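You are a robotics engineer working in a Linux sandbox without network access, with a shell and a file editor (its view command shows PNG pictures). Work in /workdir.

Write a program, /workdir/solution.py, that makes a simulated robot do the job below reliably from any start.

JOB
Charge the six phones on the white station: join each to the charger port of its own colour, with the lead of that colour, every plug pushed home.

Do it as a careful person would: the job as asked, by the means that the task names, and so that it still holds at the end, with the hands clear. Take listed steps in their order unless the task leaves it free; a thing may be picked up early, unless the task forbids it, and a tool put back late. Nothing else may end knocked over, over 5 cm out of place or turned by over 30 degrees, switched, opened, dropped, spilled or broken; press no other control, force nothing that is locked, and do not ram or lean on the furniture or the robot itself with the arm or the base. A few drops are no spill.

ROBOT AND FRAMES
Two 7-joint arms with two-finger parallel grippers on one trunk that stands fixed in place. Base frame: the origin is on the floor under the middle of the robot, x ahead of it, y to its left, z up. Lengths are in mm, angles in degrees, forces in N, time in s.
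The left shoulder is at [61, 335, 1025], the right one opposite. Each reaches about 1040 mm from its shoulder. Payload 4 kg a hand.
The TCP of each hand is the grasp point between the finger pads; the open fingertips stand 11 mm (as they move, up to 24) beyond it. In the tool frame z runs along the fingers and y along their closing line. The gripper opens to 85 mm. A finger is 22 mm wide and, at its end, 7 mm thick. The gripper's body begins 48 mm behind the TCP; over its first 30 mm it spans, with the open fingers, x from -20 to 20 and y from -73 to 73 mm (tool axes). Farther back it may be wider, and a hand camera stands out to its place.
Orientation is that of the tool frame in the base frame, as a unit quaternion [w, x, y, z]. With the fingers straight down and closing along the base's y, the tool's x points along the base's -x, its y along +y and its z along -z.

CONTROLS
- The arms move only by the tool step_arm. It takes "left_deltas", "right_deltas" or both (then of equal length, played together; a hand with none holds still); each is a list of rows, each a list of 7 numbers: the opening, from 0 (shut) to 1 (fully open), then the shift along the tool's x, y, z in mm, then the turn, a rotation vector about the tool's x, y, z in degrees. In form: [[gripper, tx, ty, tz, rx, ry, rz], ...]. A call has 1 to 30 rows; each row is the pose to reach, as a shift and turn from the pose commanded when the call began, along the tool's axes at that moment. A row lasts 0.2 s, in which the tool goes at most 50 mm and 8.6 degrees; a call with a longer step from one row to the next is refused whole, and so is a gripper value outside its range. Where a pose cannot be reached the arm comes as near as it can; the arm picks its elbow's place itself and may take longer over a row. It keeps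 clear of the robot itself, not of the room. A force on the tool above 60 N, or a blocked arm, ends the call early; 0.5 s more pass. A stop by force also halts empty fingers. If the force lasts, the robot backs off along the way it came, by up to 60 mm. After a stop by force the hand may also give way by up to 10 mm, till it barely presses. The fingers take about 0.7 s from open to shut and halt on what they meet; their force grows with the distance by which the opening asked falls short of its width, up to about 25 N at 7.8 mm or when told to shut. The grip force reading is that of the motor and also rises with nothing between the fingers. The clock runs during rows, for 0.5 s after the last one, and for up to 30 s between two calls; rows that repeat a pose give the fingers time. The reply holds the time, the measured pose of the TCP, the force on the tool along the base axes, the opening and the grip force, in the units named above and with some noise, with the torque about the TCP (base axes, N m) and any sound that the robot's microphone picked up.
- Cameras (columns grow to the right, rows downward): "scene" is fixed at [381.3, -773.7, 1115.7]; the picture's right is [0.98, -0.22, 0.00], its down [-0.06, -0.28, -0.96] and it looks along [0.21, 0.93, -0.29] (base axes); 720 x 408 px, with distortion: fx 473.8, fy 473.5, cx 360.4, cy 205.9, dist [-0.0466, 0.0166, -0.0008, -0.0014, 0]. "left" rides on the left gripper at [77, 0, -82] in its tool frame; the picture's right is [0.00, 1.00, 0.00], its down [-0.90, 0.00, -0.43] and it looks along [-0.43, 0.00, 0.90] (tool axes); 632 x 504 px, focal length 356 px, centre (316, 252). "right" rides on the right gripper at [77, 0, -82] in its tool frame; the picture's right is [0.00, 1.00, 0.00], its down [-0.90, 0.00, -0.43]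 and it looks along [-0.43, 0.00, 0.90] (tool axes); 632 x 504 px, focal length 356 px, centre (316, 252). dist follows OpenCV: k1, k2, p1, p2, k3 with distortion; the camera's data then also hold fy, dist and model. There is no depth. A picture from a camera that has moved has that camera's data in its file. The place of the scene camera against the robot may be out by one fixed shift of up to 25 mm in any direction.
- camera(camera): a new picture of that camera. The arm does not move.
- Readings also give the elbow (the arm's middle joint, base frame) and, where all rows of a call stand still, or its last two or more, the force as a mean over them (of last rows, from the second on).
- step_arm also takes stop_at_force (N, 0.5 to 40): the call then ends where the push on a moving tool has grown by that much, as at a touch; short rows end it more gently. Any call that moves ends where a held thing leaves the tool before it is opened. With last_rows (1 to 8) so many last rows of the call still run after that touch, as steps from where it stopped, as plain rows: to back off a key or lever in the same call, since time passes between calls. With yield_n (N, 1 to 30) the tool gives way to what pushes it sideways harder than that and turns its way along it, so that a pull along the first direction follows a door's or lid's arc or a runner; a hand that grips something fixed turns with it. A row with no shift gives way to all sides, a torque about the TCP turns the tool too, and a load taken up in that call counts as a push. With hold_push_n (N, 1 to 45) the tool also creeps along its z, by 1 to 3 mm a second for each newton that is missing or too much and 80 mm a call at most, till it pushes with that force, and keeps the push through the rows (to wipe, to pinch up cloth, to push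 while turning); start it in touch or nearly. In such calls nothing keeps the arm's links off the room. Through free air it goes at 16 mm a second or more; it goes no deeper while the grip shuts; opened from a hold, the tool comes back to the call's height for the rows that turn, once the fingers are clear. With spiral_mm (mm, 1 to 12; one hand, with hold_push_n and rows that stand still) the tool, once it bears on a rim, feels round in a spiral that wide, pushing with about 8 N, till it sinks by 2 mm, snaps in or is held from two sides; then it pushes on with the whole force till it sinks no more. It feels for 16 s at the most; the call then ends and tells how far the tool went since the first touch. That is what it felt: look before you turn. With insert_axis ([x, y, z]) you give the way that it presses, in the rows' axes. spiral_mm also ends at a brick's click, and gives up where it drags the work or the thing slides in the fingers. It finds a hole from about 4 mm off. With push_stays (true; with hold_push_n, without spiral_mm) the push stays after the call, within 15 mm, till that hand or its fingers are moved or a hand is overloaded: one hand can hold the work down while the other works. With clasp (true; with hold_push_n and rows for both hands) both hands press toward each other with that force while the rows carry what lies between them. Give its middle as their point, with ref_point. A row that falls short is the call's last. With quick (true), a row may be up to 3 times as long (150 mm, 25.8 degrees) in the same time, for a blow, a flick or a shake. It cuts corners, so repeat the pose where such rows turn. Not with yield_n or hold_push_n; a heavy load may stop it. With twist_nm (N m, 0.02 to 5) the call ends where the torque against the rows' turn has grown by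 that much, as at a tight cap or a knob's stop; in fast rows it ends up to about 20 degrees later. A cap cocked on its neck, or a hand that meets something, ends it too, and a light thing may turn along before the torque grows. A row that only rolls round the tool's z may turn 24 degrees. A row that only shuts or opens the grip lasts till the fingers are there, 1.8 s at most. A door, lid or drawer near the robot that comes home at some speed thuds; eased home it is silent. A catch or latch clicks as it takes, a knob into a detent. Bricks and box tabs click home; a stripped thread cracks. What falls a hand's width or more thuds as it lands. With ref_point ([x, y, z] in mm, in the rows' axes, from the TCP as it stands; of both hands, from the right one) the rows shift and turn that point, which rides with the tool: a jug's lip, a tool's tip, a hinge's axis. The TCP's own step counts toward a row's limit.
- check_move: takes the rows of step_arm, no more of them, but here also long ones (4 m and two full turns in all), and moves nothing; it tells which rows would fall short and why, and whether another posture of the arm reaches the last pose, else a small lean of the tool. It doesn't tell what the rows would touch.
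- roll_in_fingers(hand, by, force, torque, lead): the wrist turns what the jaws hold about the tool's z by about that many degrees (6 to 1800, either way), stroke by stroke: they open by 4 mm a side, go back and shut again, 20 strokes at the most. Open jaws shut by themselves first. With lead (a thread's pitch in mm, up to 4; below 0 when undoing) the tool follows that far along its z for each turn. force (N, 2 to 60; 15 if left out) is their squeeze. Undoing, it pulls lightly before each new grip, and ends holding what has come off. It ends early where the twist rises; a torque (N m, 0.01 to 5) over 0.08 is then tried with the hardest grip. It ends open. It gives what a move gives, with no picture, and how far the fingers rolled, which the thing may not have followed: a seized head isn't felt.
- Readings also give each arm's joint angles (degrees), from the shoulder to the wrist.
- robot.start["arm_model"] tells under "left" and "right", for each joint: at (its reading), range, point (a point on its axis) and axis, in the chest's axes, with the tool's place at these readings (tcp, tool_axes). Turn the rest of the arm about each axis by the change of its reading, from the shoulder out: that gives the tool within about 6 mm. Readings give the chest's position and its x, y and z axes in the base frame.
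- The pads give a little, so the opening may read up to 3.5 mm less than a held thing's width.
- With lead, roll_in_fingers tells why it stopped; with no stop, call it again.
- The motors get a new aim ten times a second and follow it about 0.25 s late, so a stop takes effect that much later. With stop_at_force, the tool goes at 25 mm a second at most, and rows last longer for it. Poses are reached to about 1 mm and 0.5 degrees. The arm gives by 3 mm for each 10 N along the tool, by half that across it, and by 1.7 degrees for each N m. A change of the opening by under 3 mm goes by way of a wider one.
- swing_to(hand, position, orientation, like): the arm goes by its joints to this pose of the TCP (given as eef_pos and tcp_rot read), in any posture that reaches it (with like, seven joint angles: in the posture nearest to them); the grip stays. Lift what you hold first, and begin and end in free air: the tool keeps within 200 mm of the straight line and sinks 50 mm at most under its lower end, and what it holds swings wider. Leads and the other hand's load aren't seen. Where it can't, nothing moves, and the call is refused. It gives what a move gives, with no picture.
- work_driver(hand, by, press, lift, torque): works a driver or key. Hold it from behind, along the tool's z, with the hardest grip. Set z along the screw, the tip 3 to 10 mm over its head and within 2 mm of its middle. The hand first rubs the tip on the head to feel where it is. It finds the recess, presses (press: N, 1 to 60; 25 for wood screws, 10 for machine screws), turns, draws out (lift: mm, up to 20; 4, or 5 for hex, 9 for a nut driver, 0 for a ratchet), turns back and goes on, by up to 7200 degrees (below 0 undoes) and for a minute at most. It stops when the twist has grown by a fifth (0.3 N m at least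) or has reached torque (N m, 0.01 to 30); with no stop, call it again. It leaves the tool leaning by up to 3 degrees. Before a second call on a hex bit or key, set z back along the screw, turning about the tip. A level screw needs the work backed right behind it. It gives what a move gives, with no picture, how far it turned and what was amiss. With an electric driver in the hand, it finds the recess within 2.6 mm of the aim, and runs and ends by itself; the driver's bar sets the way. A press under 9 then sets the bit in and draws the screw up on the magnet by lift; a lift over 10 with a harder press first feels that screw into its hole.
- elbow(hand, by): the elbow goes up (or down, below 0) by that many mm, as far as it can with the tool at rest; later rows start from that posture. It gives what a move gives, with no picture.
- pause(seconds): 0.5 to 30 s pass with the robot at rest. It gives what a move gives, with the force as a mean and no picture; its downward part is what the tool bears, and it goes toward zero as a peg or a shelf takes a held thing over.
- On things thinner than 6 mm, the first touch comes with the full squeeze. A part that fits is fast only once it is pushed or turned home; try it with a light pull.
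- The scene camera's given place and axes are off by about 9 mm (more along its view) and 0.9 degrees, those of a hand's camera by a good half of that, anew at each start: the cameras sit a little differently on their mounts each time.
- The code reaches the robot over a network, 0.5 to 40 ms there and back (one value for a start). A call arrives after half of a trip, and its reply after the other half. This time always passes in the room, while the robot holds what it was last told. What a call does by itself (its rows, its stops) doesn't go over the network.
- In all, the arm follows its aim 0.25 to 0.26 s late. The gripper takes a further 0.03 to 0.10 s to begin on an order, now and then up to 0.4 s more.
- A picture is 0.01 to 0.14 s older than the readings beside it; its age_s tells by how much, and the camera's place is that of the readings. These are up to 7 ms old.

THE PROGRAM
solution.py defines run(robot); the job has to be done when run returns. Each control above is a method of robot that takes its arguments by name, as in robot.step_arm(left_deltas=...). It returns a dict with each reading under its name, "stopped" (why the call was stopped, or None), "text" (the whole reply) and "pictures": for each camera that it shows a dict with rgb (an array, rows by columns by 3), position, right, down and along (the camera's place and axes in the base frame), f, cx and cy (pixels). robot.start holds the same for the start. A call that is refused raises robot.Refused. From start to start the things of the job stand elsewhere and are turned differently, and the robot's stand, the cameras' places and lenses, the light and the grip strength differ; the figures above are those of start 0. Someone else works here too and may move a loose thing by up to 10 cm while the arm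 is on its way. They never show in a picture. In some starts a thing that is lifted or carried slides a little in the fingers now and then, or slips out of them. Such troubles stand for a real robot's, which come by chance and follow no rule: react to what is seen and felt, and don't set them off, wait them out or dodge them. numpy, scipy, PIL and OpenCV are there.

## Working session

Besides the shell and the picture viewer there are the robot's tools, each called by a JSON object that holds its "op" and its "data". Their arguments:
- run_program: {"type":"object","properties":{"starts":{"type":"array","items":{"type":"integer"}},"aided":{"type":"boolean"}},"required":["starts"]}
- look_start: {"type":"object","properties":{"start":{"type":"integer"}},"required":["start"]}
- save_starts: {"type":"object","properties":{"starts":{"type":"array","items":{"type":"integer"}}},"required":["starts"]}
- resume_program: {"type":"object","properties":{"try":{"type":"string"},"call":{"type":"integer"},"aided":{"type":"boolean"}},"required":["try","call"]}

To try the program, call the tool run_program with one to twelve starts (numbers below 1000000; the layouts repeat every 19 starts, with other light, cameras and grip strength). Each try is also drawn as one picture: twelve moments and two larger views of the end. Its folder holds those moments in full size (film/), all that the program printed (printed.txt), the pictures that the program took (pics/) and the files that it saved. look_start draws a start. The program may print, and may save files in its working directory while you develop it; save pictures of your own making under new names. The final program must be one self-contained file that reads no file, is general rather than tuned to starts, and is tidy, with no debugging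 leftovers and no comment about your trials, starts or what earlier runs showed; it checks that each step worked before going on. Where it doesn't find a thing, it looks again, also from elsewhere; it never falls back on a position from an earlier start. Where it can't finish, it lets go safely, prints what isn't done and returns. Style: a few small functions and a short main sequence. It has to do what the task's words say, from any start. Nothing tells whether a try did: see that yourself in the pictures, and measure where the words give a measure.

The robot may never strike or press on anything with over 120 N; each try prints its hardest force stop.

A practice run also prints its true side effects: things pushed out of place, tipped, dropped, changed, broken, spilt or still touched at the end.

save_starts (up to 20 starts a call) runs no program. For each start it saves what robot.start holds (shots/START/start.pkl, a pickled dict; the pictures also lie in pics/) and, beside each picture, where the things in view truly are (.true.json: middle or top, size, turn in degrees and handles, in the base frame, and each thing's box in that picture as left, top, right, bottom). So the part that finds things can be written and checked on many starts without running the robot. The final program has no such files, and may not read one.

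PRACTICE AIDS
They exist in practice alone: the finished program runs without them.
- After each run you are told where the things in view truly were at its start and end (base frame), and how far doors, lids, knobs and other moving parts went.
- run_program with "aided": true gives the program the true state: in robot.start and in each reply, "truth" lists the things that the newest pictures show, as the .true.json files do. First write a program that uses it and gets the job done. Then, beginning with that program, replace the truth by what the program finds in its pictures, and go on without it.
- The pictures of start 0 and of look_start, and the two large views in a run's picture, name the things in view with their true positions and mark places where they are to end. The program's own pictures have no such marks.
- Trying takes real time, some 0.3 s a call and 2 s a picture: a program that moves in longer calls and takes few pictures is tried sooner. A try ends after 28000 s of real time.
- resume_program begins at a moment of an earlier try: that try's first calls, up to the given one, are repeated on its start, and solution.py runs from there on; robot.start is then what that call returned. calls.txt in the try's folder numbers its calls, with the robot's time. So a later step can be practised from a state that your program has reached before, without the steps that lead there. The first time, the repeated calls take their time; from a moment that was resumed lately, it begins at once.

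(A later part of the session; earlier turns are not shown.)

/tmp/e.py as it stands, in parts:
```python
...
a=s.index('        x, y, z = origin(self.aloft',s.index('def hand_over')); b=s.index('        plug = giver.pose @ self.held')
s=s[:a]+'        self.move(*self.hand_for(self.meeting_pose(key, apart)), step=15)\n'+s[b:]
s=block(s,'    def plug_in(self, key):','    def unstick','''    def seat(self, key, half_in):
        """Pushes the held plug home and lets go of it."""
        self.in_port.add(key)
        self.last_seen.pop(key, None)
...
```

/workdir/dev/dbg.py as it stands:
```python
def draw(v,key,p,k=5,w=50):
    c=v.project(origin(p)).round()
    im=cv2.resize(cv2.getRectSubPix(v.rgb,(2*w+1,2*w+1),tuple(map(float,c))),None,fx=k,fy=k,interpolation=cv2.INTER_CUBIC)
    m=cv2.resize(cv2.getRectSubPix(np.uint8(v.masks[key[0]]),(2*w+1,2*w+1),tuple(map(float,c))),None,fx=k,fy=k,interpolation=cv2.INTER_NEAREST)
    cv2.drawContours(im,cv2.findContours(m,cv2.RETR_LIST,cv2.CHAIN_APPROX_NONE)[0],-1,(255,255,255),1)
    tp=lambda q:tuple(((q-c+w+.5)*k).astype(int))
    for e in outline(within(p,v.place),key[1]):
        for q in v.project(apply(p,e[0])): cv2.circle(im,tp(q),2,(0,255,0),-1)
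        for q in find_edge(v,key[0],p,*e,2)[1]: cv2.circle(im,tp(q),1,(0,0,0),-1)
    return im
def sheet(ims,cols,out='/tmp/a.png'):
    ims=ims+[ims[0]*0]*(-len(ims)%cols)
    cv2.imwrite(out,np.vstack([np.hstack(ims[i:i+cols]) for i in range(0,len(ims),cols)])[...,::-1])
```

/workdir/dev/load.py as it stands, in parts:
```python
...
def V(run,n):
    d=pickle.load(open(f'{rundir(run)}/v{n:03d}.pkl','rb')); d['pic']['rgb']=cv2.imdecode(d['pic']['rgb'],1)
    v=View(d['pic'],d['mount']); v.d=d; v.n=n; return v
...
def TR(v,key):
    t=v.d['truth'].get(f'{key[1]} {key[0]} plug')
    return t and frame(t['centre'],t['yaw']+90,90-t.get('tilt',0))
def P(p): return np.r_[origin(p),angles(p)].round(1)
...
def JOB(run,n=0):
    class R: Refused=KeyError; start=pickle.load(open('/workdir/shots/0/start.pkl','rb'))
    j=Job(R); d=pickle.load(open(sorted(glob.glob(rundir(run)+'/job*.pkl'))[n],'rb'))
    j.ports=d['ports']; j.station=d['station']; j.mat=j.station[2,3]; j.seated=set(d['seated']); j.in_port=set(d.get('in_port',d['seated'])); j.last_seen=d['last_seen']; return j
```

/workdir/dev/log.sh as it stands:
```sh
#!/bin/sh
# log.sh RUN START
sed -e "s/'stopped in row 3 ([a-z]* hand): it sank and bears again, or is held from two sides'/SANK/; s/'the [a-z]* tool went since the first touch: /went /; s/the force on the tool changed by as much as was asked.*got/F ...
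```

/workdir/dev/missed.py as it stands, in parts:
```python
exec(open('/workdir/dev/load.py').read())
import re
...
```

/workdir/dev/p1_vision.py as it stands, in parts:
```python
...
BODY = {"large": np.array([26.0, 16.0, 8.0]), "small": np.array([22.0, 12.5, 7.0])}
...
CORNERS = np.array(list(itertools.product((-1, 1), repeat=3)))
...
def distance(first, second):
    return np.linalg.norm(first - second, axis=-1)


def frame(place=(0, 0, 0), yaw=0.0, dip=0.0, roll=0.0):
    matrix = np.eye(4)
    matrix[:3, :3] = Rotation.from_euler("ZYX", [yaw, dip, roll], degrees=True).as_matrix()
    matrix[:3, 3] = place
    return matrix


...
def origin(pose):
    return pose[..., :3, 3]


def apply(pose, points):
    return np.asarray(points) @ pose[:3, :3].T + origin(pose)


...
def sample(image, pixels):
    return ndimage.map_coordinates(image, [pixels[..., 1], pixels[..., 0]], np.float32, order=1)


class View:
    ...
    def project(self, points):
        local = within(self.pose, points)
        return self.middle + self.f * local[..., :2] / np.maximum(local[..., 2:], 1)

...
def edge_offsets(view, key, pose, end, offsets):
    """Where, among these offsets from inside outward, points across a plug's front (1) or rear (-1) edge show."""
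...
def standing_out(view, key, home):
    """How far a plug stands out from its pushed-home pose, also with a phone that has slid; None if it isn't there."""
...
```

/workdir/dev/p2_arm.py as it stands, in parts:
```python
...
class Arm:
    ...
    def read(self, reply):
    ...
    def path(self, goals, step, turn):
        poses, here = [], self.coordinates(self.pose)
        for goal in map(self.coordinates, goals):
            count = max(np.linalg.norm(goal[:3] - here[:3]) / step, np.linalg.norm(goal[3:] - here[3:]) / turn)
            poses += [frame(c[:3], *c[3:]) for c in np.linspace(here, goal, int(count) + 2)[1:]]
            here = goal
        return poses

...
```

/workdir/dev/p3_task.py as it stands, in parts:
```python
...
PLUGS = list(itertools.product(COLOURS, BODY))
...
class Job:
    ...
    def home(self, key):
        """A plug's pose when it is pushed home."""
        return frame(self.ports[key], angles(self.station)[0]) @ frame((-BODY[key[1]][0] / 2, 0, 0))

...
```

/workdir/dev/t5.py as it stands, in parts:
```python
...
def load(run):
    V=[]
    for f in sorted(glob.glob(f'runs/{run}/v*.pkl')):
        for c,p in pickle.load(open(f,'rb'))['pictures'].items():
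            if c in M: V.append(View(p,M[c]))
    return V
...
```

```bash
cd /workdir; grep -n "def standing_out" -A32 dev/p1_vision.py; cat dev/load.py; cat dev/show.py; grep -n "def standing_out" -A28 dev/p1_v19.py; python3 dev/show.py 25/218 4 0.6 86 87 88 92 93 94 98 101
```

```text
433:def standing_out(view, key, home):
434-    """How far a plug stands out from its pushed-home pose, also with a phone that has slid; None if it isn't there."""
435-    top = np.mgrid[-0.45:-0.05:5j, -0.35:0.35:5j, 0.5:0.5:1j].reshape(3, -1).T
436-    patches = (top + np.outer([1.1, 0, -1.1], [0, 1, 0])[:, None]) * BODY[key[1]]
437-    for slid in range(0, 70, 5):
438-        pose = home @ frame((-slid, 0, 0))
439-        left, middle, right = sample(view.masks[key[0]], view.project(apply(pose, patches))).mean(1)
440-        if min(left, right) < 0.4:
441-            break
442-    if middle < max(0.3, min(left, right) + 0.15):
443-        return None
444-    return slid - np.median(edge_offsets(view, key, pose, -1, np.outer(np.arange(-5, 45, 0.05), [-1, 0, 0]))[:, 0])
445-
446-
447-def clearance(view, colour, spots):
448-    """How far these spots on the mat are from anything of another colour; 0 where they are out of sight."""
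449-    others = ndimage.binary_opening(view.others(colour), np.ones((2, 2)))
450-    things = view.on_plane(np.argwhere(others)[::3, ::-1], spots.reshape(-1, 3)[0] + 4 * UP)
451-    return np.minimum(cKDTree(things).query(spots)[0], 40) * view.shows(spots)
452-
453-
454-def cable_count(views, points):
455-    """How many of the points show one and the same colour in all the views."""
456-    pixels = [view.project(points) for view in views]
457-    return sum(np.all([sample(view.masks[colour], own) > 0.5 for view, own in zip(views, pixels)], 0).sum()
458-               for colour in COLOURS) if views else 0
459-
460-
461-def follow_cable(views, colour, plug, mat):
462-    """Poses along the cable from this plug on, with x onward, as far as the views show it above the mat."""
463-    bends = np.mgrid[-42:43:6, -30:31:6].reshape(2, -1).T
464-    turns = np.array([frame((0, 0, 0), *bend) for bend in bends])
465-    trail = [plug @ frame((-25, 0, 0), 180)]
import sys,pickle,glob
exec(open('/workdir/dev/p1_vision.py').read()); exec(open('/workdir/dev/p2_arm.py').read()); exec(open('/workdir/dev/dbg.py').read())
np.set_printoptions(precision=2, suppress=True, linewidth=200)
def rundir(run):
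    r,s=run.split('/'); return glob.glob(f'/workdir/runs/{int(r):03d}_start{s}')[0]
def V(run,n):
    d=pickle.load(open(f'{rundir(run)}/v{n:03d}.pkl','rb')); d['pic']['rgb']=cv2.imdecode(d['pic']['rgb'],1)
    v=View(d['pic'],d['mount']); v.d=d; v.n=n; return v
def J(run): return pickle.load(open(sorted(glob.glob(rundir(run)+'/job*.pkl'))[0],'rb'))
def TR(v,key):
    t=v.d['truth'].get(f'{key[1]} {key[0]} plug')
    return t and frame(t['centre'],t['yaw']+90,90-t.get('tilt',0))
def P(p): return np.r_[origin(p),angles(p)].round(1)
exec(open('/workdir/dev/p3_task.py').read())
def JOB(run,n=0):
    class R: Refused=KeyError; start=pickle.load(open('/workdir/shots/0/start.pkl','rb'))
    j=Job(R); d=pickle.load(open(sorted(glob.glob(rundir(run)+'/job*.pkl'))[n],'rb'))
    j.ports=d['ports']; j.station=d['station']; j.mat=j.station[2,3]; j.seated=set(d['seated']); j.in_port=set(d.get('in_port',d['seated'])); j.last_seen=d['last_seen']; return j
import sys,pickle,numpy as np,cv2,glob
# show.py run cols scale n n:crop ...
r,*st=sys.argv[1].split('/'); run=glob.glob(f'/workdir/runs/{int(r):03d}_*'+('start'+st[0] if st else ''))[0]; cols=int(sys.argv[2]); sc=float(sys.argv[3]); ims=[]
for a in sys.argv[4:]:
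    n,*c=a.split(':'); d=pickle.load(open(f'{run}/v{int(n):03d}.pkl','rb'))
    im=cv2.imdecode(d['pic']['rgb'],1)[...,::-1]
    if c: c=[int(x) for x in c[0].split(',')]; im=im[c[1]:c[3],c[0]:c[2]]
    im=cv2.resize(im,None,fx=sc,fy=sc,interpolation=cv2.INTER_CUBIC if sc>1 else cv2.INTER_AREA)
    cv2.putText(im,n+d['side'][0],(3,14),0,.5,(0,255,255),1); ims.append(im)
h=max(i.shape[0] for i in ims); w=max(i.shape[1] for i in ims)
o=np.zeros(((len(ims)+cols-1)//cols*h,cols*w,3),np.uint8)
for k,i in enumerate(ims): o[k//cols*h:k//cols*h+i.shape[0],k%cols*w:k%cols*w+i.shape[1]]=i
cv2.imwrite('/tmp/a.png',o)
431:def standing_out(view, key, home):
432-    """How far a plug stands out from its pushed-home pose; None if it doesn't show there."""
433-    top = np.mgrid[-0.45:-0.05:5j, -0.35:0.35:5j, 0.5:0.5:1j].reshape(3, -1).T * BODY[key[1]]
434-    if sample(view.masks[key[0]], view.project(apply(home, top))).mean() < 0.3:
435-        return None
436-    return -np.median(edge_offsets(view, key, home, -1, np.outer(np.arange(-5, 45, 0.05), [-1, 0, 0]))[:, 0])
437-
438-
439-def open_port(view, key, home):
440-    """Whether the view shows the empty slot of the port that this plug belongs in."""
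441-    port = apply(home, BODY[key[1]] * [0.5, 0, 0])
442-    return any(colour == key[0] and distance(view.on_plane(pixel, port, home[:3, 0]), port) < 4
443-               and exact_slot(view, pixel, port, key[1], home) is not None for colour, pixel, _ in view.slots)
444-
445-
446-def clearance(view, colour, spots):
447-    """How far these spots on the mat are from anything of another colour; 0 where they are out of sight."""
448-    others = ndimage.binary_opening(view.others(colour), np.ones((2, 2)))
449-    things = view.on_plane(np.argwhere(others)[::3, ::-1], spots.reshape(-1, 3)[0] + 4 * UP)
450-    return np.minimum(cKDTree(things).query(spots)[0], 40) * view.shows(spots)
451-
452-
453-def cable_count(views, points):
454-    """How many of the points show one and the same colour in all the views."""
455-    pixels = [view.project(points) for view in views]
456-    return sum(np.all([sample(view.masks[colour], own) > 0.5 for view, own in zip(views, pixels)], 0).sum()
457-               for colour in COLOURS) if views else 0
```

View /tmp/a.png

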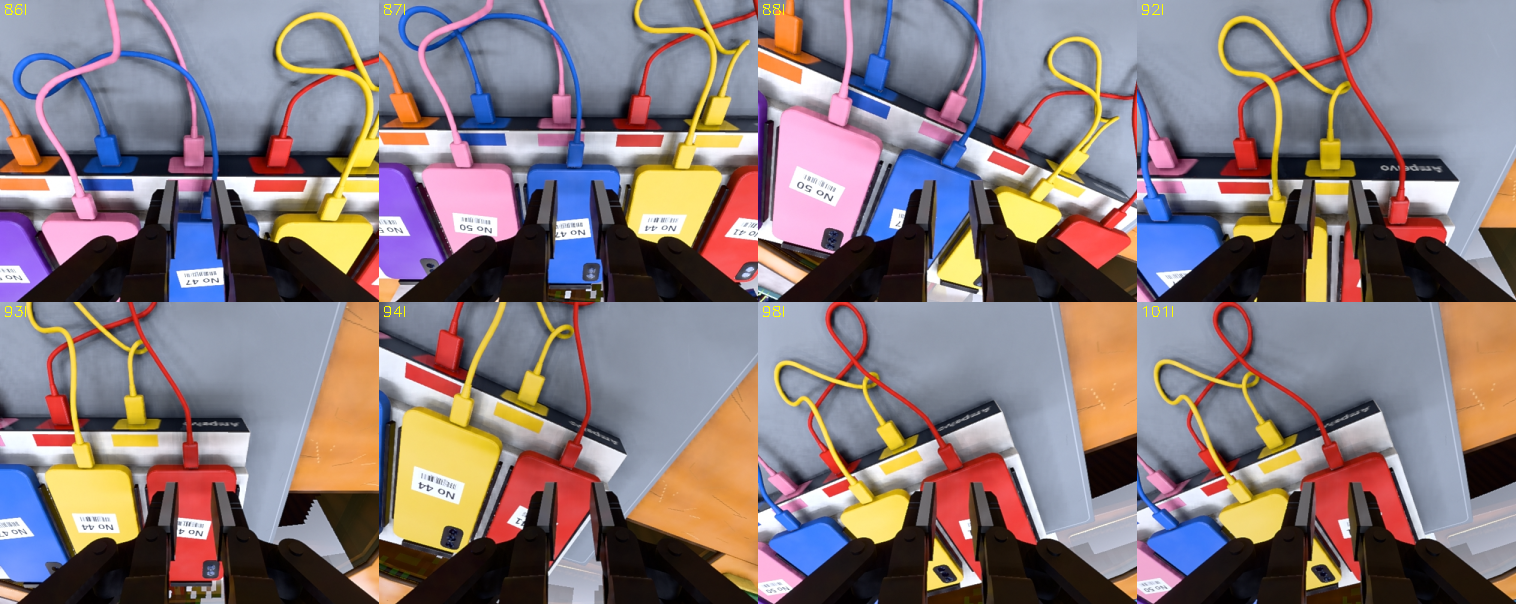

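```bash
cd /workdir; grep -n "def edge_offsets" -A22 dev/p1_vision.py; grep -n "def sample" -A6 dev/p1_vision.py; ls runs/025_start218/job*; cat > /tmp/t.py <<'E'
exec(open('/workdir/dev/load.py').read())
run='25/218'; j=JOB(run)
for n,key in [(87,('blue','small')),(88,('blue','small')),(89,('blue','small')),(93,('red','small')),(94,('red','small')),(95,('red','small')),(96,('red','small')),(97,('red','small')),(98,('red','small')),(99,('red','small')),(100,('red','small')),(101,('red','small')),(102,('red','small')),(103,('blue','small')),(111,('blue','small')),(112,('blue','small')),(113,('blue','small'))]:
    view=V(run,n); home=j.home(key)
    top = np.mgrid[-0.45:-0.05:5j, -0.35:0.35:5j, 0.5:0.5:1j].reshape(3, -1).T
    patches = (top + np.outer([1.1, 0, -1.1], [0, 1, 0])[:, None]) * BODY[key[1]]
    rows=[sample(view.masks[key[0]], view.project(apply(home@frame((-s,0,0)), patches))).mean(1).round(2) for s in (0,5,10)]
    print(n,key,P(home),rows,standing_out(view,key,home), edge_offsets(view, key, home, -1, np.outer(np.arange(-5, 45, 0.05), [-1, 0, 0]))[:, 0])
E
python3 /tmp/t.py
```

```text
408:def edge_offsets(view, key, pose, end, offsets):
409-    """Where, among these offsets from inside outward, points across a plug's front (1) or rear (-1) edge show."""
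410-    colour, kind = key
411-    half = BODY[kind] / 2 - 0.4
412-    across = np.outer([-1, 1], np.linspace(1, 3.5, 4) if end > 0 else np.linspace(3.6, half[1] - 1.4, 4))
413-    across = np.outer(across, [0, 1, 0])
414-    pixels = view.project(apply(pose, half * [end, 0, end] + across[:, None] + offsets))
415-    drop = -ndimage.gaussian_filter1d(view.tint(colour, pixels), 8, order=1)
416-    steep = (drop == ndimage.maximum_filter1d(drop, 21)) & (drop > 0.4 * drop.max(1, keepdims=True))
417-    return across + offsets[steep.argmax(1)]
418-
419-
420-def check_hold(view, key, pose):
421-    """The small shift and roll of a held plug from where it is thought to be."""
422-    front = edge_offsets(view, key, pose, 1, np.outer(np.arange(-6, 6, 0.05), UP))
423-    rear = np.median(edge_offsets(view, key, pose, -1, np.outer(np.arange(6, -15, -0.05), UP))[:, 2])
424-    rise = min(np.median(front[:, 2]), rear)
425-    slope = theilslopes(front[:, 2], front[:, 1])[0]
426-    roll, straight = np.degrees(np.arctan(slope)), np.std(front[:, 2] - slope * front[:, 1]) < 0.4
427-    print('  hold', np.median(front[:, 2]).round(1), roll.round(), rear.round(1), np.std(front[:, 2] - slope * front[:, 1]).round(2))  # debug
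428-    if max(abs(rise), abs(rear) - 1) > 4:
429-        raise Setback("it has slid in the fingers")
430-    return frame(0.6 * rise * UP, roll=roll if straight and 5 < abs(roll) < 30 else 0)
85:def sample(image, pixels):
86-    return ndimage.map_coordinates(image, [pixels[..., 1], pixels[..., 0]], np.float32, order=1)
87-
88-
89-class View:
90-    """A hand camera's picture. `mount` is how that camera sits off its given place."""
91-
runs/025_start218/job0054.pkl
runs/025_start218/job0078.pkl
runs/025_start218/job0080.pkl
runs/025_start218/job0101.pkl
runs/025_start218/job0103.pkl
runs/025_start218/job0119.pkl
runs/025_start218/job0121.pkl
runs/025_start218/job0138.pkl
runs/025_start218/job0140.pkl
runs/025_start218/job0163.pkl
runs/025_start218/job0186.pkl
runs/025_start218/job0212.pkl
runs/025_start218/job0236.pkl
runs/025_start218/job0260.pkl
runs/025_start218/job0283.pkl
runs/025_start218/job0307.pkl
runs/025_start218/job0331.pkl
runs/025_start218/job0357.pkl
runs/025_start218/job0404.pkl
runs/025_start218/job0427.pkl
runs/025_start218/job0450.pkl
runs/025_start218/job0517.pkl
runs/025_start218/job0519.pkl
runs/025_start218/job0536.pkl
runs/025_start218/job0538.pkl
runs/025_start218/job0549.pkl
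runs/025_start218/job0560.pkl
runs/025_start218/job0643.pkl
runs/025_start218/job0645.pkl
runs/025_start218/job0673.pkl
runs/025_start218/job0675.pkl
runs/025_start218/job0727.pkl
runs/025_start218/job0729.pkl
runs/025_start218/job0769.pkl
runs/025_start218/job0771.pkl
runs/025_start218/job0850.pkl
runs/025_start218/job0852.pkl
runs/025_start218/job0879.pkl
runs/025_start218/job0881.pkl
runs/025_start218/job0939.pkl
runs/025_start218/job0941.pkl
runs/025_start218/job0981.pkl
runs/025_start218/job0983.pkl
runs/025_start218/job1029.pkl
runs/025_start218/job1031.pkl
runs/025_start218/job1065.pkl
runs/025_start218/job1067.pkl
runs/025_start218/job1131.pkl
runs/025_start218/job1133.pkl
runs/025_start218/job1177.pkl
runs/025_start218/job1184.pkl
runs/025_start218/job1225.pkl
runs/025_start218/job1232.pkl
runs/025_start218/job1272.pkl
runs/025_start218/job1279.pkl
runs/025_start218/job1319.pkl
runs/025_start218/job1326.pkl
runs/025_start218/job1366.pkl
runs/025_start218/job1373.pkl
87 ('blue', 'small') [697.5  87.7 823.8  -0.2   0.    0. ] [array([0. , 0.8, 0. ], dtype=float32), array([0.  , 0.72, 0.  ], dtype=float32), array([0.  , 0.52, 0.  ], dtype=float32)] 22.949999999999903 [  1.6    1.65  -8.25  -8.2  -40.75 -40.65 -37.75 -37.65]
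88 ('blue', 'small') [697.5  87.7 823.8  -0.2   0.    0. ] [array([0.  , 0.92, 0.  ], dtype=float32), array([0.  , 0.79, 0.  ], dtype=float32), array([0.  , 0.54, 0.  ], dtype=float32)] 18.774999999999917 [  1.15  -7.95  -7.95  -7.95 -33.05 -32.75 -29.7  -29.6 ]
89 ('blue', 'small') [697.5  87.7 823.8  -0.2   0.    0. ] [array([0.04, 0.79, 0.  ], dtype=float32), array([0.04, 0.66, 0.  ], dtype=float32), array([0.02, 0.43, 0.  ], dtype=float32)] -2.0500000000000105 [2.05 2.45 2.75 2.55 2.05 1.95 1.9  1.8 ]
93 ('red', 'small') [698.2 264.3 823.6  -0.2   0.    0. ] [array([0. , 0.8, 0. ], dtype=float32), array([0.  , 0.72, 0.  ], dtype=float32), array([0.  , 0.53, 0.  ], dtype=float32)] 17.69999999999992 [-27.1  -27.3  -28.45 -28.95   1.75   1.75   1.7   -8.3 ]
94 ('red', 'small') [698.2 264.3 823.6  -0.2   0.    0. ] [array([0. , 0.8, 0.1], dtype=float32), array([0.  , 0.67, 0.1 ], dtype=float32), array([0.  , 0.47, 0.02], dtype=float32)] 12.22499999999994 [-26.3  -27.95 -28.3  -28.75   1.85   2.1    2.45   2.7 ]
95 ('red', 'small') [698.2 264.3 823.6  -0.2   0.    0. ] [array([0., 1., 0.], dtype=float32), array([0.  , 0.83, 0.  ], dtype=float32), array([0.  , 0.55, 0.  ], dtype=float32)] 17.84999999999992 [-28.05 -28.9  -29.25 -29.75   1.2    3.7    1.15  -7.65]
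96 ('red', 'small') [698.2 264.3 823.6  -0.2   0.    0. ] [array([0. , 0.8, 0. ], dtype=float32), array([0.  , 0.73, 0.  ], dtype=float32), array([0.  , 0.53, 0.  ], dtype=float32)] 17.97499999999992 [-27.5  -27.8  -28.35 -29.15   1.5    1.55  -8.45  -8.45]
97 ('red', 'small') [698.2 264.3 823.6  -0.2   0.    0. ] [array([0. , 0.8, 0.2], dtype=float32), array([0.  , 0.65, 0.11], dtype=float32), array([0.  , 0.43, 0.04], dtype=float32)] 12.374999999999938 [-26.55 -27.1  -27.8  -28.35   1.8    2.1    2.4    2.8 ]
98 ('red', 'small') [698.2 264.3 823.6  -0.2   0.    0. ] [array([0.  , 0.97, 0.  ], dtype=float32), array([0.  , 0.82, 0.  ], dtype=float32), array([0.  , 0.54, 0.  ], dtype=float32)] 17.99999999999992 [-27.95 -28.4  -28.65 -30.     3.55   1.4   -7.9   -8.05]
99 ('red', 'small') [698.2 264.3 823.6  -0.2   0.    0. ] [array([0. , 0.8, 0. ], dtype=float32), array([0. , 0.7, 0. ], dtype=float32), array([0.  , 0.49, 0.  ], dtype=float32)] 36.62499999999985 [-42.9  -43.4  -43.8  -44.05 -30.35 -29.9  -28.9  -28.65]
100 ('red', 'small') [698.2 264.3 823.6  -0.2   0.    0. ] [array([0.  , 0.99, 0.  ], dtype=float32), array([0.  , 0.85, 0.  ], dtype=float32), array([0.  , 0.59, 0.  ], dtype=float32)] 35.84999999999985 [-41.25 -41.65 -42.1  -42.55 -30.45 -30.   -29.05 -28.55]
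101 ('red', 'small') [698.2 264.3 823.6  -0.2   0.    0. ] [array([0.02, 0.8 , 0.  ], dtype=float32), array([0.01, 0.68, 0.  ], dtype=float32), array([0.01, 0.48, 0.  ], dtype=float32)] 12.274999999999938 [  1.9    2.25   2.7    3.2  -29.4  -28.   -27.7  -26.45]
102 ('red', 'small') [698.2 264.3 823.6  -0.2   0.    0. ] [array([0., 1., 0.], dtype=float32), array([0.  , 0.82, 0.  ], dtype=float32), array([0.  , 0.52, 0.  ], dtype=float32)] -1.4250000000000127 [1.1  1.25 1.35 1.35 1.5  1.65 1.8  2.  ]
103 ('blue', 'small') [697.5  87.7 823.8  -0.2   0.    0. ] [array([0., 1., 0.], dtype=float32), array([0.  , 0.77, 0.  ], dtype=float32), array([0.  , 0.52, 0.  ], dtype=float32)] -1.1500000000000137 [ 1.2   1.3   1.4   1.55 -8.95  0.85  0.95  1.1 ]
111 ('blue', 'small') [697.5  87.7 823.8  -0.2   0.    0. ] [array([0. , 0.2, 0.6], dtype=float32), array([0.  , 0.12, 0.52], dtype=float32), array([0.  , 0.02, 0.38], dtype=float32)] None [ 3.25  3.15  3.05  2.9  -8.2  -7.9  -7.75 -7.7 ]
112 ('blue', 'small') [697.5  87.7 823.8  -0.2   0.    0. ] [array([0.  , 0.17, 0.6 ], dtype=float32), array([0.  , 0.08, 0.51], dtype=float32), array([0. , 0. , 0.4], dtype=float32)] None [ 3.05  2.85  2.75  2.65 -7.8  -7.95 -8.05 -8.1 ]
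113 ('blue', 'small') [697.5  87.7 823.8  -0.2   0.    0. ] [array([0.  , 0.2 , 0.73], dtype=float32), array([0.  , 0.12, 0.56], dtype=float32), array([0.  , 0.03, 0.4 ], dtype=float32)] None [-6.9  -6.9  -6.9   2.8  -7.05 -7.1  -7.1  -7.15]
```

```bash
cd /workdir; cat > /tmp/t.py <<'E'
exec(open('/workdir/dev/load.py').read())
run='25/218'; j=JOB(run)
ims=[]
for n,key in [(87,('blue','small')),(88,('blue','small')),(93,('red','small')),(99,('red','small')),(103,('blue','small')),(111,('blue','small'))]:
    view=V(run,n); home=j.home(key)
    t=TR(view,key); print(n,key,P(home),P(t) if t is not None else None, view.d['truth'].get(f'{key[0]} phone'))
    im=view.d['pic']['rgb'][...,::-1].copy(); c=view.project(origin(home)).astype(int); s=4
    crop=cv2.resize(im[c[1]-60:c[1]+40,c[0]-50:c[0]+50],None,fx=s,fy=s,interpolation=cv2.INTER_CUBIC)
    for p in view.project(apply(home,CORNERS*BODY[key[1]]/2)):
        cv2.circle(crop,tuple((((p-c+[50,60])+.5)*s).astype(int)),2,(0,255,0),-1)
    ims.append(crop)
cv2.imwrite('/tmp/a.png',np.vstack([np.hstack(ims[:3]),np.hstack(ims[3:])]))
print([k for k in view.d['truth']])
for key in PLUGS:
    t=TR(V(run,87),key); print(key,P(j.home(key)),P(t) if t is not None else None)
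E
python3 /tmp/t.py; grep -n "BODY =\|SLEEVE =\|SHELL =" dev/p1_vision.py
```

```text
87 ('blue', 'small') [697.5  87.7 823.8  -0.2   0.    0. ] [697.  90. 823.  -5.  -1.  -0.] None
88 ('blue', 'small') [697.5  87.7 823.8  -0.2   0.    0. ] [697.  90. 823.  -5.  -1.  -0.] None
93 ('red', 'small') [698.2 264.3 823.6  -0.2   0.    0. ] [697. 262. 823.   3.  -1.   0.] None
99 ('red', 'small') [698.2 264.3 823.6  -0.2   0.    0. ] [697. 266. 824.  -5.   2.   0.] None
103 ('blue', 'small') [697.5  87.7 823.8  -0.2   0.    0. ] [697.  89. 823.   0.  -1.   0.] None
111 ('blue', 'small') [697.5  87.7 823.8  -0.2   0.    0. ] [696.  78. 827.   1.   0.   0.] None
['red lead', 'large red plug', 'small red plug', 'yellow lead', 'large yellow plug', 'small yellow plug', 'blue lead', 'large blue plug', 'small blue plug', 'pink lead', 'large pink plug', 'small pink plug', 'purple lead', 'large purple plug', 'small purple plug', 'orange lead']
('red', 'large') [672.7 145.9 788.2  -0.2   0.    0. ] [673. 146. 788.  -1.  -1.  -0.]
('red', 'small') [698.2 264.3 823.6  -0.2   0.    0. ] [697. 262. 823.   3.  -1.   0.]
('orange', 'large') [672.  -58.5 788.4  -0.2   0.    0. ] None
('orange', 'small') [ 696.7 -176.8  824.    -0.2    0.     0. ] None
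('yellow', 'large') [672.9 214.1 788.1  -0.2   0.    0. ] [673. 213. 788.   1.   0.   0.]
('yellow', 'small') [697.9 176.  823.8  -0.2   0.    0. ] [697. 176. 823.  -1.   0.   0.]
('blue', 'large') [672.3   9.6 788.4  -0.2   0.    0. ] [ 673.    9.  788. -178.    0.    0.]
('blue', 'small') [697.5  87.7 823.8  -0.2   0.    0. ] [697.  90. 823.  -5.  -1.  -0.]
('purple', 'large') [ 671.8 -126.6  788.4   -0.2    0.     0. ] [ 673. -126.  788.    0.    0.    0.]
('purple', 'small') [697.  -88.6 824.   -0.2   0.    0. ] [697. -88. 823.   0.  -2.   0.]
('pink', 'large') [672.4  77.7 788.3  -0.2   0.    0. ] [673.  78. 788.   0.   1.   0.]
('pink', 'small') [697.2  -0.5 824.   -0.2   0.    0. ] [697.   0. 824.   0.   2.   0.]
25:BODY = {"large": np.array([26.0, 16.0, 8.0]), "small": np.array([22.0, 12.5, 7.0])}
26:SHELL = {"large": 10.0, "small": 7.0}
27:SLEEVE = np.array([12.0, 4.6, 4.6])
```

View /tmp/a.png

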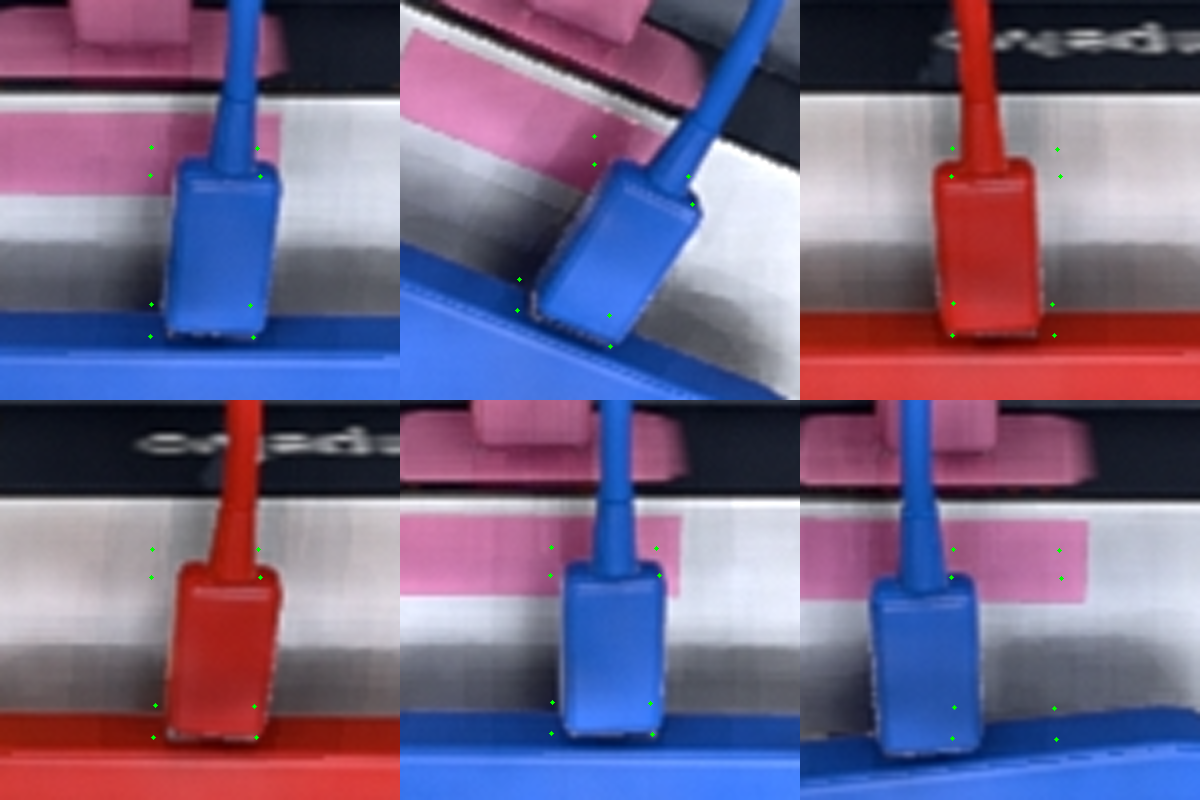

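```bash
cd /workdir; sh dev/log.sh 25 220 | grep -n "redL\|L red" | head -5; sh dev/log.sh 25 220 | grep -v "^ route\|^ m " | cut -c1-130 | awk 'NR>1' | head -150
```

```text
17:105 v=25 plug_in redL
19: m 26 27 28 redL 0.9 623.5 -33.1 776.2 -170. 13.7 -1.9 623 -33 775 -170 14
188: inspect redL 9.6
192:711 v=130 plug_in redL
193: inspect redL 19.1
survey 16 14 12 10 11 14 7 7 6 7 7 8 6 0.1 699.5 -129.86 767.77
61 v=18 plug_in redS
 grip right 20.5 0 True -3 0. -25. -0. short -0.6 0.2 0.4 11.9
The DROP redS 2 11 -25. 174. 79. 0.1
TheS red plug: dropped.
81 v=21 plug_in redS
 grip left 20.5 -5 True -2 -0. -15. 1. short -0.2 -1.4 1.3 12.5
 hold -2.4 0 -1.2 0.04
 # 103 206.2 went 7.2 1.1 2.2 heard: snap SANK
105 v=25 plug_in redL
 grip left 24 0 True -6 -0. -7. 2. short 0.7 0.2 -0.2 16.1
 hold -1.3 2 0 0.02
 # 138 279.5 went 8.3 1.5 1.3 heard: snap SANK
140 v=29 plug_in yellowS
 grip right 20.5 0 True -5 -0. -7. 3. short 0. 0. 0.9 12.4
The DROP yellowS 16 8 -73. -100. 210. 0.2
TheS yellow plug: dropped.
160 v=32 plug_in yellowL
 grip right 24 0 True -3 1. -15. -4. short -0.2 0.8 0.3 16.1
 hold -0.8 -4 -0.5 0.03
 # 183 384.1 went 7.9 -1.2 1 heard: snap SANK
185 v=36 plug_in yellowS
 grip right 20.5 0 True -4 -1. -7. 5. short -0.1 1.2 0.9 12.4
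 hold -1.3 5 0.3 0.18
 # 217 456.2 went 5.5 -2.2 0.3 heard: snap SANK
219 v=43 plug_in purpleL
 # 221 462.3 heard: pop
 grip right 24 0 True -5 0. -7. -2. short 0.4 0.9 0.1 16.0
 hold -1 -1 0.4 0.03
 # 240 500.1 went 8.1 -0.1 1.1 heard: snap SANK
242 v=47 plug_in purpleS
 grip right 20.5 0 True -5 0. -7. -1. short -0.2 -0. 0.2 12.5
 hold -0.9 -0 0.6 0.22
 # 263 538.5 went 8 -0.9 1.7 heard: snap SANK
265 v=51 plug_in orangeL
 grip right 24 0 True 7 0. -7. -1. short 0.5 -0.9 0.2 16.1
 hold -0.9 0 -0.9 0.05
 # 286 586.5 went 8.7 -0.2 1.4 heard: snap SANK
288 v=55 plug_in orangeS
 grip right 20.5 0 True -5 -0. -7. 4. short -0. 0.3 0.2 12.6
The DROP orangeS 2 18 -24. -222. 76. 0.0
TheS orange plug: dropped.
307 v=58 plug_in orangeS
 # 320 642.3 "row 4 right: FORCE"
 # 320 force right -1.2 -0.6 4 661 -325.1 805.1
 grip right 20.5 0 True -6 -0. -7. 1. short 0.4 0.4 11.8 0
TheS orange plug: the fingers missed it.
322 v=61 plug_in orangeS
 # 335 667 "row 4 right: FORCE"
 grip right 20.5 0 True 8 1. -7. -5. short 0.5 0.8 11.3 0
TheS orange plug: the fingers missed it.
 trail 6 45
 # 361 702.1 "row 5 right: FORCE"
 # 361 force right 3.8 1.1 -0.7 626.1 -290 806.9
 draw out 626. -290. 795. -45. -20. -0. 580. -236. 828. 626. -290. 807. 2.2
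363 v=70 plug_in orangeS
 # 389 746.3 row 2 right: the held thing left the tool
 grip right 20.5 -5 True 6 0. -7. -1. short -1. 1.4 2. 0.1
TheS orange plug: the fingers missed it.
 # 390 force right -0.9 1 3.9 650.1 -322.7 801.2
391 v=77 plug_in orangeS
 grip right 20.5 -5 True 10 1. -7. -4. short -0.9 0.3 0.3 12.6
 hold 0.2 -3 0.4 0.14
 # 412 797.4 went 6.8 -1.2 0 heard: snap SANK
414 v=81 plug_in pinkL
 grip left 24 0 True -5 0. -15. -0. short -0.1 -0.1 0.1 15.9
 hold -0.8 0 -0.9 0.04
 # 460 848.4 went 7.7 -0.6 1.1 heard: snap SANK
462 v=85 plug_in blueS
 grip left 20.5 0 True -2 -1. -25. 2. short -0.2 -0.4 0.2 12.6
 hold -0.5 2 -0.2 0.02
 # 485 912.2 went 7.4 -1.2 2.1 heard: snap SANK
487 v=89 plug_in blueL
 grip right 24 0 True -4 0. -15. -0. short 1.3 -0.3 -0.1 15.8
 hold -0.2 0 1 0.02
 # 509 967.1 went 7.3 -0.5 1.2 heard: snap SANK
511 v=93 plug_in pinkS
 grip right 14.6 -27 False 9 0. 0. -87. short 0.6 -1.4 0.8 4.8
 # 535 1022.1 "row 4 left: the force on the tool changed by as much as was asked hand on the other arm; the commanded pose now lie
 hand over -93 35 False 21.1
TheS pink plug: the other hand couldnt take it to its port.
 set down at 584.36 75.06 767.77 90 46.03350811068813
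545 v=97 plug_in pinkS
 grip right 14.6 -27 False 15 0. 0. 86. short -0.2 -0.4 -0.4 4.8
 # 568 1096.2 "row 10 left: the force on the tool changed by as much as was asked hand on the other arm; the commanded pose now li
 hand over -86 35 False 21.1
TheS pink plug: the other hand couldnt take it to its port.
 set down at 584.36 75.06 767.77 90 46.127249463409555
578 v=101 plug_in pinkS
 grip right 14.6 -27 False 20 -0. 0. -92. short -0.4 -0.7 -0.4 4.4
 # 602 1174.1 "row 3 left: FORCE"
 hand over -88 35 False 21.1
TheS pink plug: the other hand couldnt take it to its port.
 set down at 584.36 75.06 767.77 90 46.13857339729146
612 v=105 plug_in pinkS
 grip right 20.5 0 True 6 6. -14. -22. short -0.3 -0.2 -0. 13.0
 hold -1.3 -16 -7.6 0.23
TheS pink plug: it has slid in the fingers.
 set down at 624.55 -219.91 767.77 -90 46.71624912785492
639 v=110 plug_in pinkS
 grip right 20.5 0 True -5 -0. -7. 2. short 0.5 -0.8 0.1 12.2
 hold 1.5 3 1.7 0.11
 # 660 1292.2 went 6.8 0.5 1.2 heard: snap SANK
 inspect orangeS -1.3
 inspect purpleL 0.9
 inspect purpleS -1.2
 inspect orangeL -1.1
 inspect pinkS -1.3
 inspect blueL -1.6
 inspect pinkL -0.7
 inspect blueS -1.9
 inspect redL 9.6
 inspect yellowS -2.8
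 inspect yellowL -1.0
 inspect redS None
711 v=130 plug_in redL
 inspect redL 19.1
 grip right 46 0 True -29 0. -7. 0. short -0.9 -0.9 0.1 16.2
 # 727 1370.6 went 6.7 0.1 1 SANK
 pushed False 14.7
TheL red plug: it didnt snap home.
731 v=133 plug_in redL
 inspect redL -1.4
 # 738 1383.6 "row 5 right: FORCE"
 grip right 46 -5 True -26 0. -7. 0. short 0.1 2. 6.7 0
TheL red plug: the fingers missed it.
740 v=134 plug_in redL
 inspect redL -1.2
 # 747 1394.2 "row 6 right: FORCE"
 # 747 force right -0.1 -0.1 4.2 680.1 -27.8 814.4
 grip right 46 -5 True -14 0. -7. 0. short 1.5 0. 10.1 0
TheL red plug: the fingers missed it.
749 v=135 plug_in redL
TheL red plug: it is nowhere to be seen.
827 v=159 plug_in redS
 port was 722.32 90.18 823.64 is 723.45 89.11 823.76
 # 859 1571.8 "row 5 left: FORCE"
 grip left 20.5 -5 True 15 -1. -7. 4. short 0. -0.4 7.3 0
TheS red plug: the fingers missed it.
861 v=168 plug_in redS
 grip left 20.5 0 True 9 -0. -7. 4. short 1. -2.4 0.9 12.4
 hold -1.1 2 -0.8 0.03
 # 882 1616.4 went 6.9 0.5 1.3 heard: snap SANK
884 v=172 plug_in redL
TheL red plug: it is nowhere to be seen.
 trail 6 45
 # 941 1703.1 "row 5 left: FORCE"
 draw out 645. -28. 817. -28. 0. 0. 599. 35. 825. 647. -28. 825. 1.9
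943 v=187 plug_in redL
TheL red plug: it is nowhere to be seen.
```

```bash
cd /workdir; for d in runs/01[5-9]_* runs/02*_*; do grep -h "inspect" $d/log.txt 2>/dev/null | awk -v d=$d '{v=$NF; if (v=="None" || v+0>1) printf "%s %s %s %s; ", "", $2,$3,v} END{print d}' ; done | grep ";" | sed "s/[(),']//g; s/runs.//" | cut -c1-220
```

```text
 yellow large 3.7; 016_start121
 pink large None;  blue small 12.3;  red small None;  blue small 12.3; 017_start129
 orange small 12.5; 017_start135
 red small None; 017_start137
 red small 15.9;  red small 17.4; 017_start139
 pink small None; 018_start155
 orange small 14.1; 019_start175
 orange small 13.2;  orange small 13.7; 019_start177
 orange large 1.7;  orange large 1.8; 019_start178
 pink small 2.8;  pink small 2.9; 019_start179
 yellow small 3.6;  yellow small 3.6;  yellow small 6.2;  yellow small 6.3;  yellow small 6.5;  yellow small 6.7;  yellow small 6.6;  yellow small 6.4;  yellow small 6.6;  yellow small 6.9;  yellow small 6.4;  yellow sma
 yellow small 19.3;  yellow small 3.1; 019_start184
 yellow small 4.0; 020_start180
 yellow small 17.4;  red small 7.9;  yellow small 16.5;  yellow small 17.8;  red small 7.6;  red small None;  yellow small 12.0;  yellow small 10.6;  yellow small 11.2;  red small 10.4; 023_start191
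 red small None; 023_start192
 red small 9.0;  red small 8.8;  red small 20.9;  red small 21.3; 023_start193
 red small 18.2;  red small 18.0;  red small 18.4;  red small 22.6;  red small 22.7;  red small 24.7;  red small 24.5;  red small 31.0;  red small 31.2; 023_start194
 yellow large 6.1;  yellow large 6.4; 023_start195
 red small 22.4;  red small 22.9;  red small 26.4;  red small 27.0;  red small 27.3;  red small 30.0;  red small 31.3;  red small 32.7;  red small 33.5; 023_start197
 red small None;  yellow small 7.6; 024_start198
 yellow small 2.7;  red small 41.2;  yellow small None;  red small 12.3; 024_start199
 yellow small 7.6;  yellow small 8.3;  yellow small 11.9;  yellow small 10.3; 024_start200
 red large None;  red small None;  yellow small 14.1;  yellow small 12.3; 024_start201
 red large 6.8;  red large 10.0;  red large 13.5;  yellow small None;  red small None;  red large None;  red large 6.5;  yellow small 5.9;  yellow large 1.7;  yellow large 2.1;  yellow small 20.6;  yellow small 20.3; 024
 red small 5.0;  red small 4.9;  red small 5.6; 024_start203
 red small None; 024_start204
 yellow small 9.2; 024_start205
 red small 28.4;  red small 28.4;  yellow large 6.7;  yellow large 6.9; 024_start206
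 red small 26.5;  red small 25.8; 024_start207
 blue small 18.8;  red small 17.7;  red small 18.0;  red small 35.8;  blue small None;  pink large None; 025_start218
 red large 9.6;  red small None;  red large 19.1;  yellow small 19.0;  yellow small 15.5;  yellow small 20.6;  yellow small 19.1; 025_start220
```

```bash
cd /workdir; sed -n 85,150p dev/p1_vision.py; cat dev/dbg.py | head -30; nproc; cat > /tmp/mk.py <<'E'
exec(open('/workdir/dev/load.py').read())
import os,multiprocessing as mp
def one(d):
    b=os.path.basename(d); run=f"{int(b[:3])}/{b.split('start')[1]}"
    out=[]
    try: js=[JOB(run,0),JOB(run,-1)]
    except Exception as e: return out
    for f in sorted(glob.glob(d+'/v*.pkl')):
        n=int(os.path.basename(f)[1:-4])
        if n<18: continue
        dd=pickle.load(open(f,'rb')); pos=np.array(dd['pic']['position']); al=np.array(dd['pic']['along'])
        tgt=pos+170*al
        best=min((distance(tgt,origin(j.home(k))),i,k) for i,j in enumerate(js) for k in PLUGS)
        if best[0]<12: out.append((run,n,best[2],js[best[1]].home(best[2]),dd['truth'].get(f'{best[2][1]} {best[2][0]} plug')))
    return out
ds=[d for d in sorted(glob.glob('/workdir/runs/0*_start*')) if int(os.path.basename(d)[:3])>=16]
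with mp.Pool(4) as p: r=sum(p.map(one,ds),[])
pickle.dump(r,open('/tmp/insp.pkl','wb')); print(len(r),sum(x[4] is not None for x in r))
E
time python3 /tmp/mk.py
```

```text
def sample(image, pixels):
    return ndimage.map_coordinates(image, [pixels[..., 1], pixels[..., 0]], np.float32, order=1)


class View:
    """A hand camera's picture. `mount` is how that camera sits off its given place."""

    def __init__(self, picture, mount):
        self.rgb, self.mount = picture["rgb"], mount
        self.f, self.middle = picture["f"], np.array([picture["cx"], picture["cy"]]) - 0.5
        self.given = frame(picture["position"])
        axes = np.column_stack([picture[name] for name in ("right", "down", "along")])
        self.given[:3, :3] = Rotation.from_matrix(axes).as_matrix()
        self.channels = cv2.split(np.float32(self.rgb))
        hue, saturation, self.value = cv2.split(cv2.cvtColor(np.float32(self.rgb) / 255, cv2.COLOR_RGB2HSV))
        vivid = self.value * saturation > 0.09
        self.masks = {colour: vivid & ((hue - h0) % 360 < h1 - h0) & (saturation > s0) & (saturation <= s1)
                      for colour, (h0, h1, s0, s1) in COLOURS.items()}

    @property
    def pose(self):
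        return self.given @ self.mount

    @property
    def place(self):
        return origin(self.pose)

    def slots(self):
        return find_slots(self)

    def project(self, points):
        local = within(self.pose, points)
        return self.middle + self.f * local[..., :2] / np.maximum(local[..., 2:], 1)

    def rays(self, pixels):
        flat = (pixels - self.middle) / self.f
        return unit(np.concatenate([flat, np.ones_like(flat[..., :1])], -1) @ self.pose[:3, :3].T)

    def on_plane(self, pixels, point, normal=UP):
        rays = self.rays(pixels)
        return self.place + rays * ((point - self.place) @ normal / (rays @ normal))[..., None]

    def shows(self, points):
        """Whether the points are in the picture and not behind the fingers."""
        right, down = np.moveaxis(self.project(points) / self.middle - 1, -1, 0)
        return (np.maximum(np.abs(right), np.abs(down)) < 0.95) & ((down < 0.2) | (np.abs(right) > 0.3))

    def others(self, colour):
        return np.any([mask for c, mask in self.masks.items() if c != colour], 0) & ~self.masks[colour]

    def tint(self, colour, pixels):
        """How strongly these pixels show that colour, in light or shade."""
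        weights = np.cos(np.radians(np.mean(COLOURS[colour][:2]) - np.array([0, 120, 240])))
        rgb = np.stack([sample(channel, pixels) for channel in self.channels], -1)
        return rgb @ weights / (rgb.max(-1) + 25)


# ---------------------------------------------------------------- finding the ports

def find_slots(view):
    """Dark slots with one colour beyond both ends, as (colour, pixel, length in pixels)."""
    closed = cv2.morphologyEx(view.value, cv2.MORPH_CLOSE, np.ones((21, 21), np.uint8))
    labels, _ = ndimage.label(view.value < 0.5 * closed, np.ones((3, 3)))
    slots = []
    for index, box in enumerate(ndimage.find_objects(labels), 1):
def draw(v,key,p,k=5,w=50):
    c=v.project(origin(p)).round()
    im=cv2.resize(cv2.getRectSubPix(v.rgb,(2*w+1,2*w+1),tuple(map(float,c))),None,fx=k,fy=k,interpolation=cv2.INTER_CUBIC)
    m=cv2.resize(cv2.getRectSubPix(np.uint8(v.masks[key[0]]),(2*w+1,2*w+1),tuple(map(float,c))),None,fx=k,fy=k,interpolation=cv2.INTER_NEAREST)
    cv2.drawContours(im,cv2.findContours(m,cv2.RETR_LIST,cv2.CHAIN_APPROX_NONE)[0],-1,(255,255,255),1)
    tp=lambda q:tuple(((q-c+w+.5)*k).astype(int))
    for e in outline(within(p,v.place),key[1]):
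        for q in v.project(apply(p,e[0])): cv2.circle(im,tp(q),2,(0,255,0),-1)
        for q in find_edge(v,key[0],p,*e,2)[1]: cv2.circle(im,tp(q),1,(0,0,0),-1)
    return im
def sheet(ims,cols,out='/tmp/a.png'):
    ims=ims+[ims[0]*0]*(-len(ims)%cols)
    cv2.imwrite(out,np.vstack([np.hstack(ims[i:i+cols]) for i in range(0,len(ims),cols)])[...,::-1])
2
1425 1270
real	0m16.228s
user	0m22.112s
sys	0m3.477s
```

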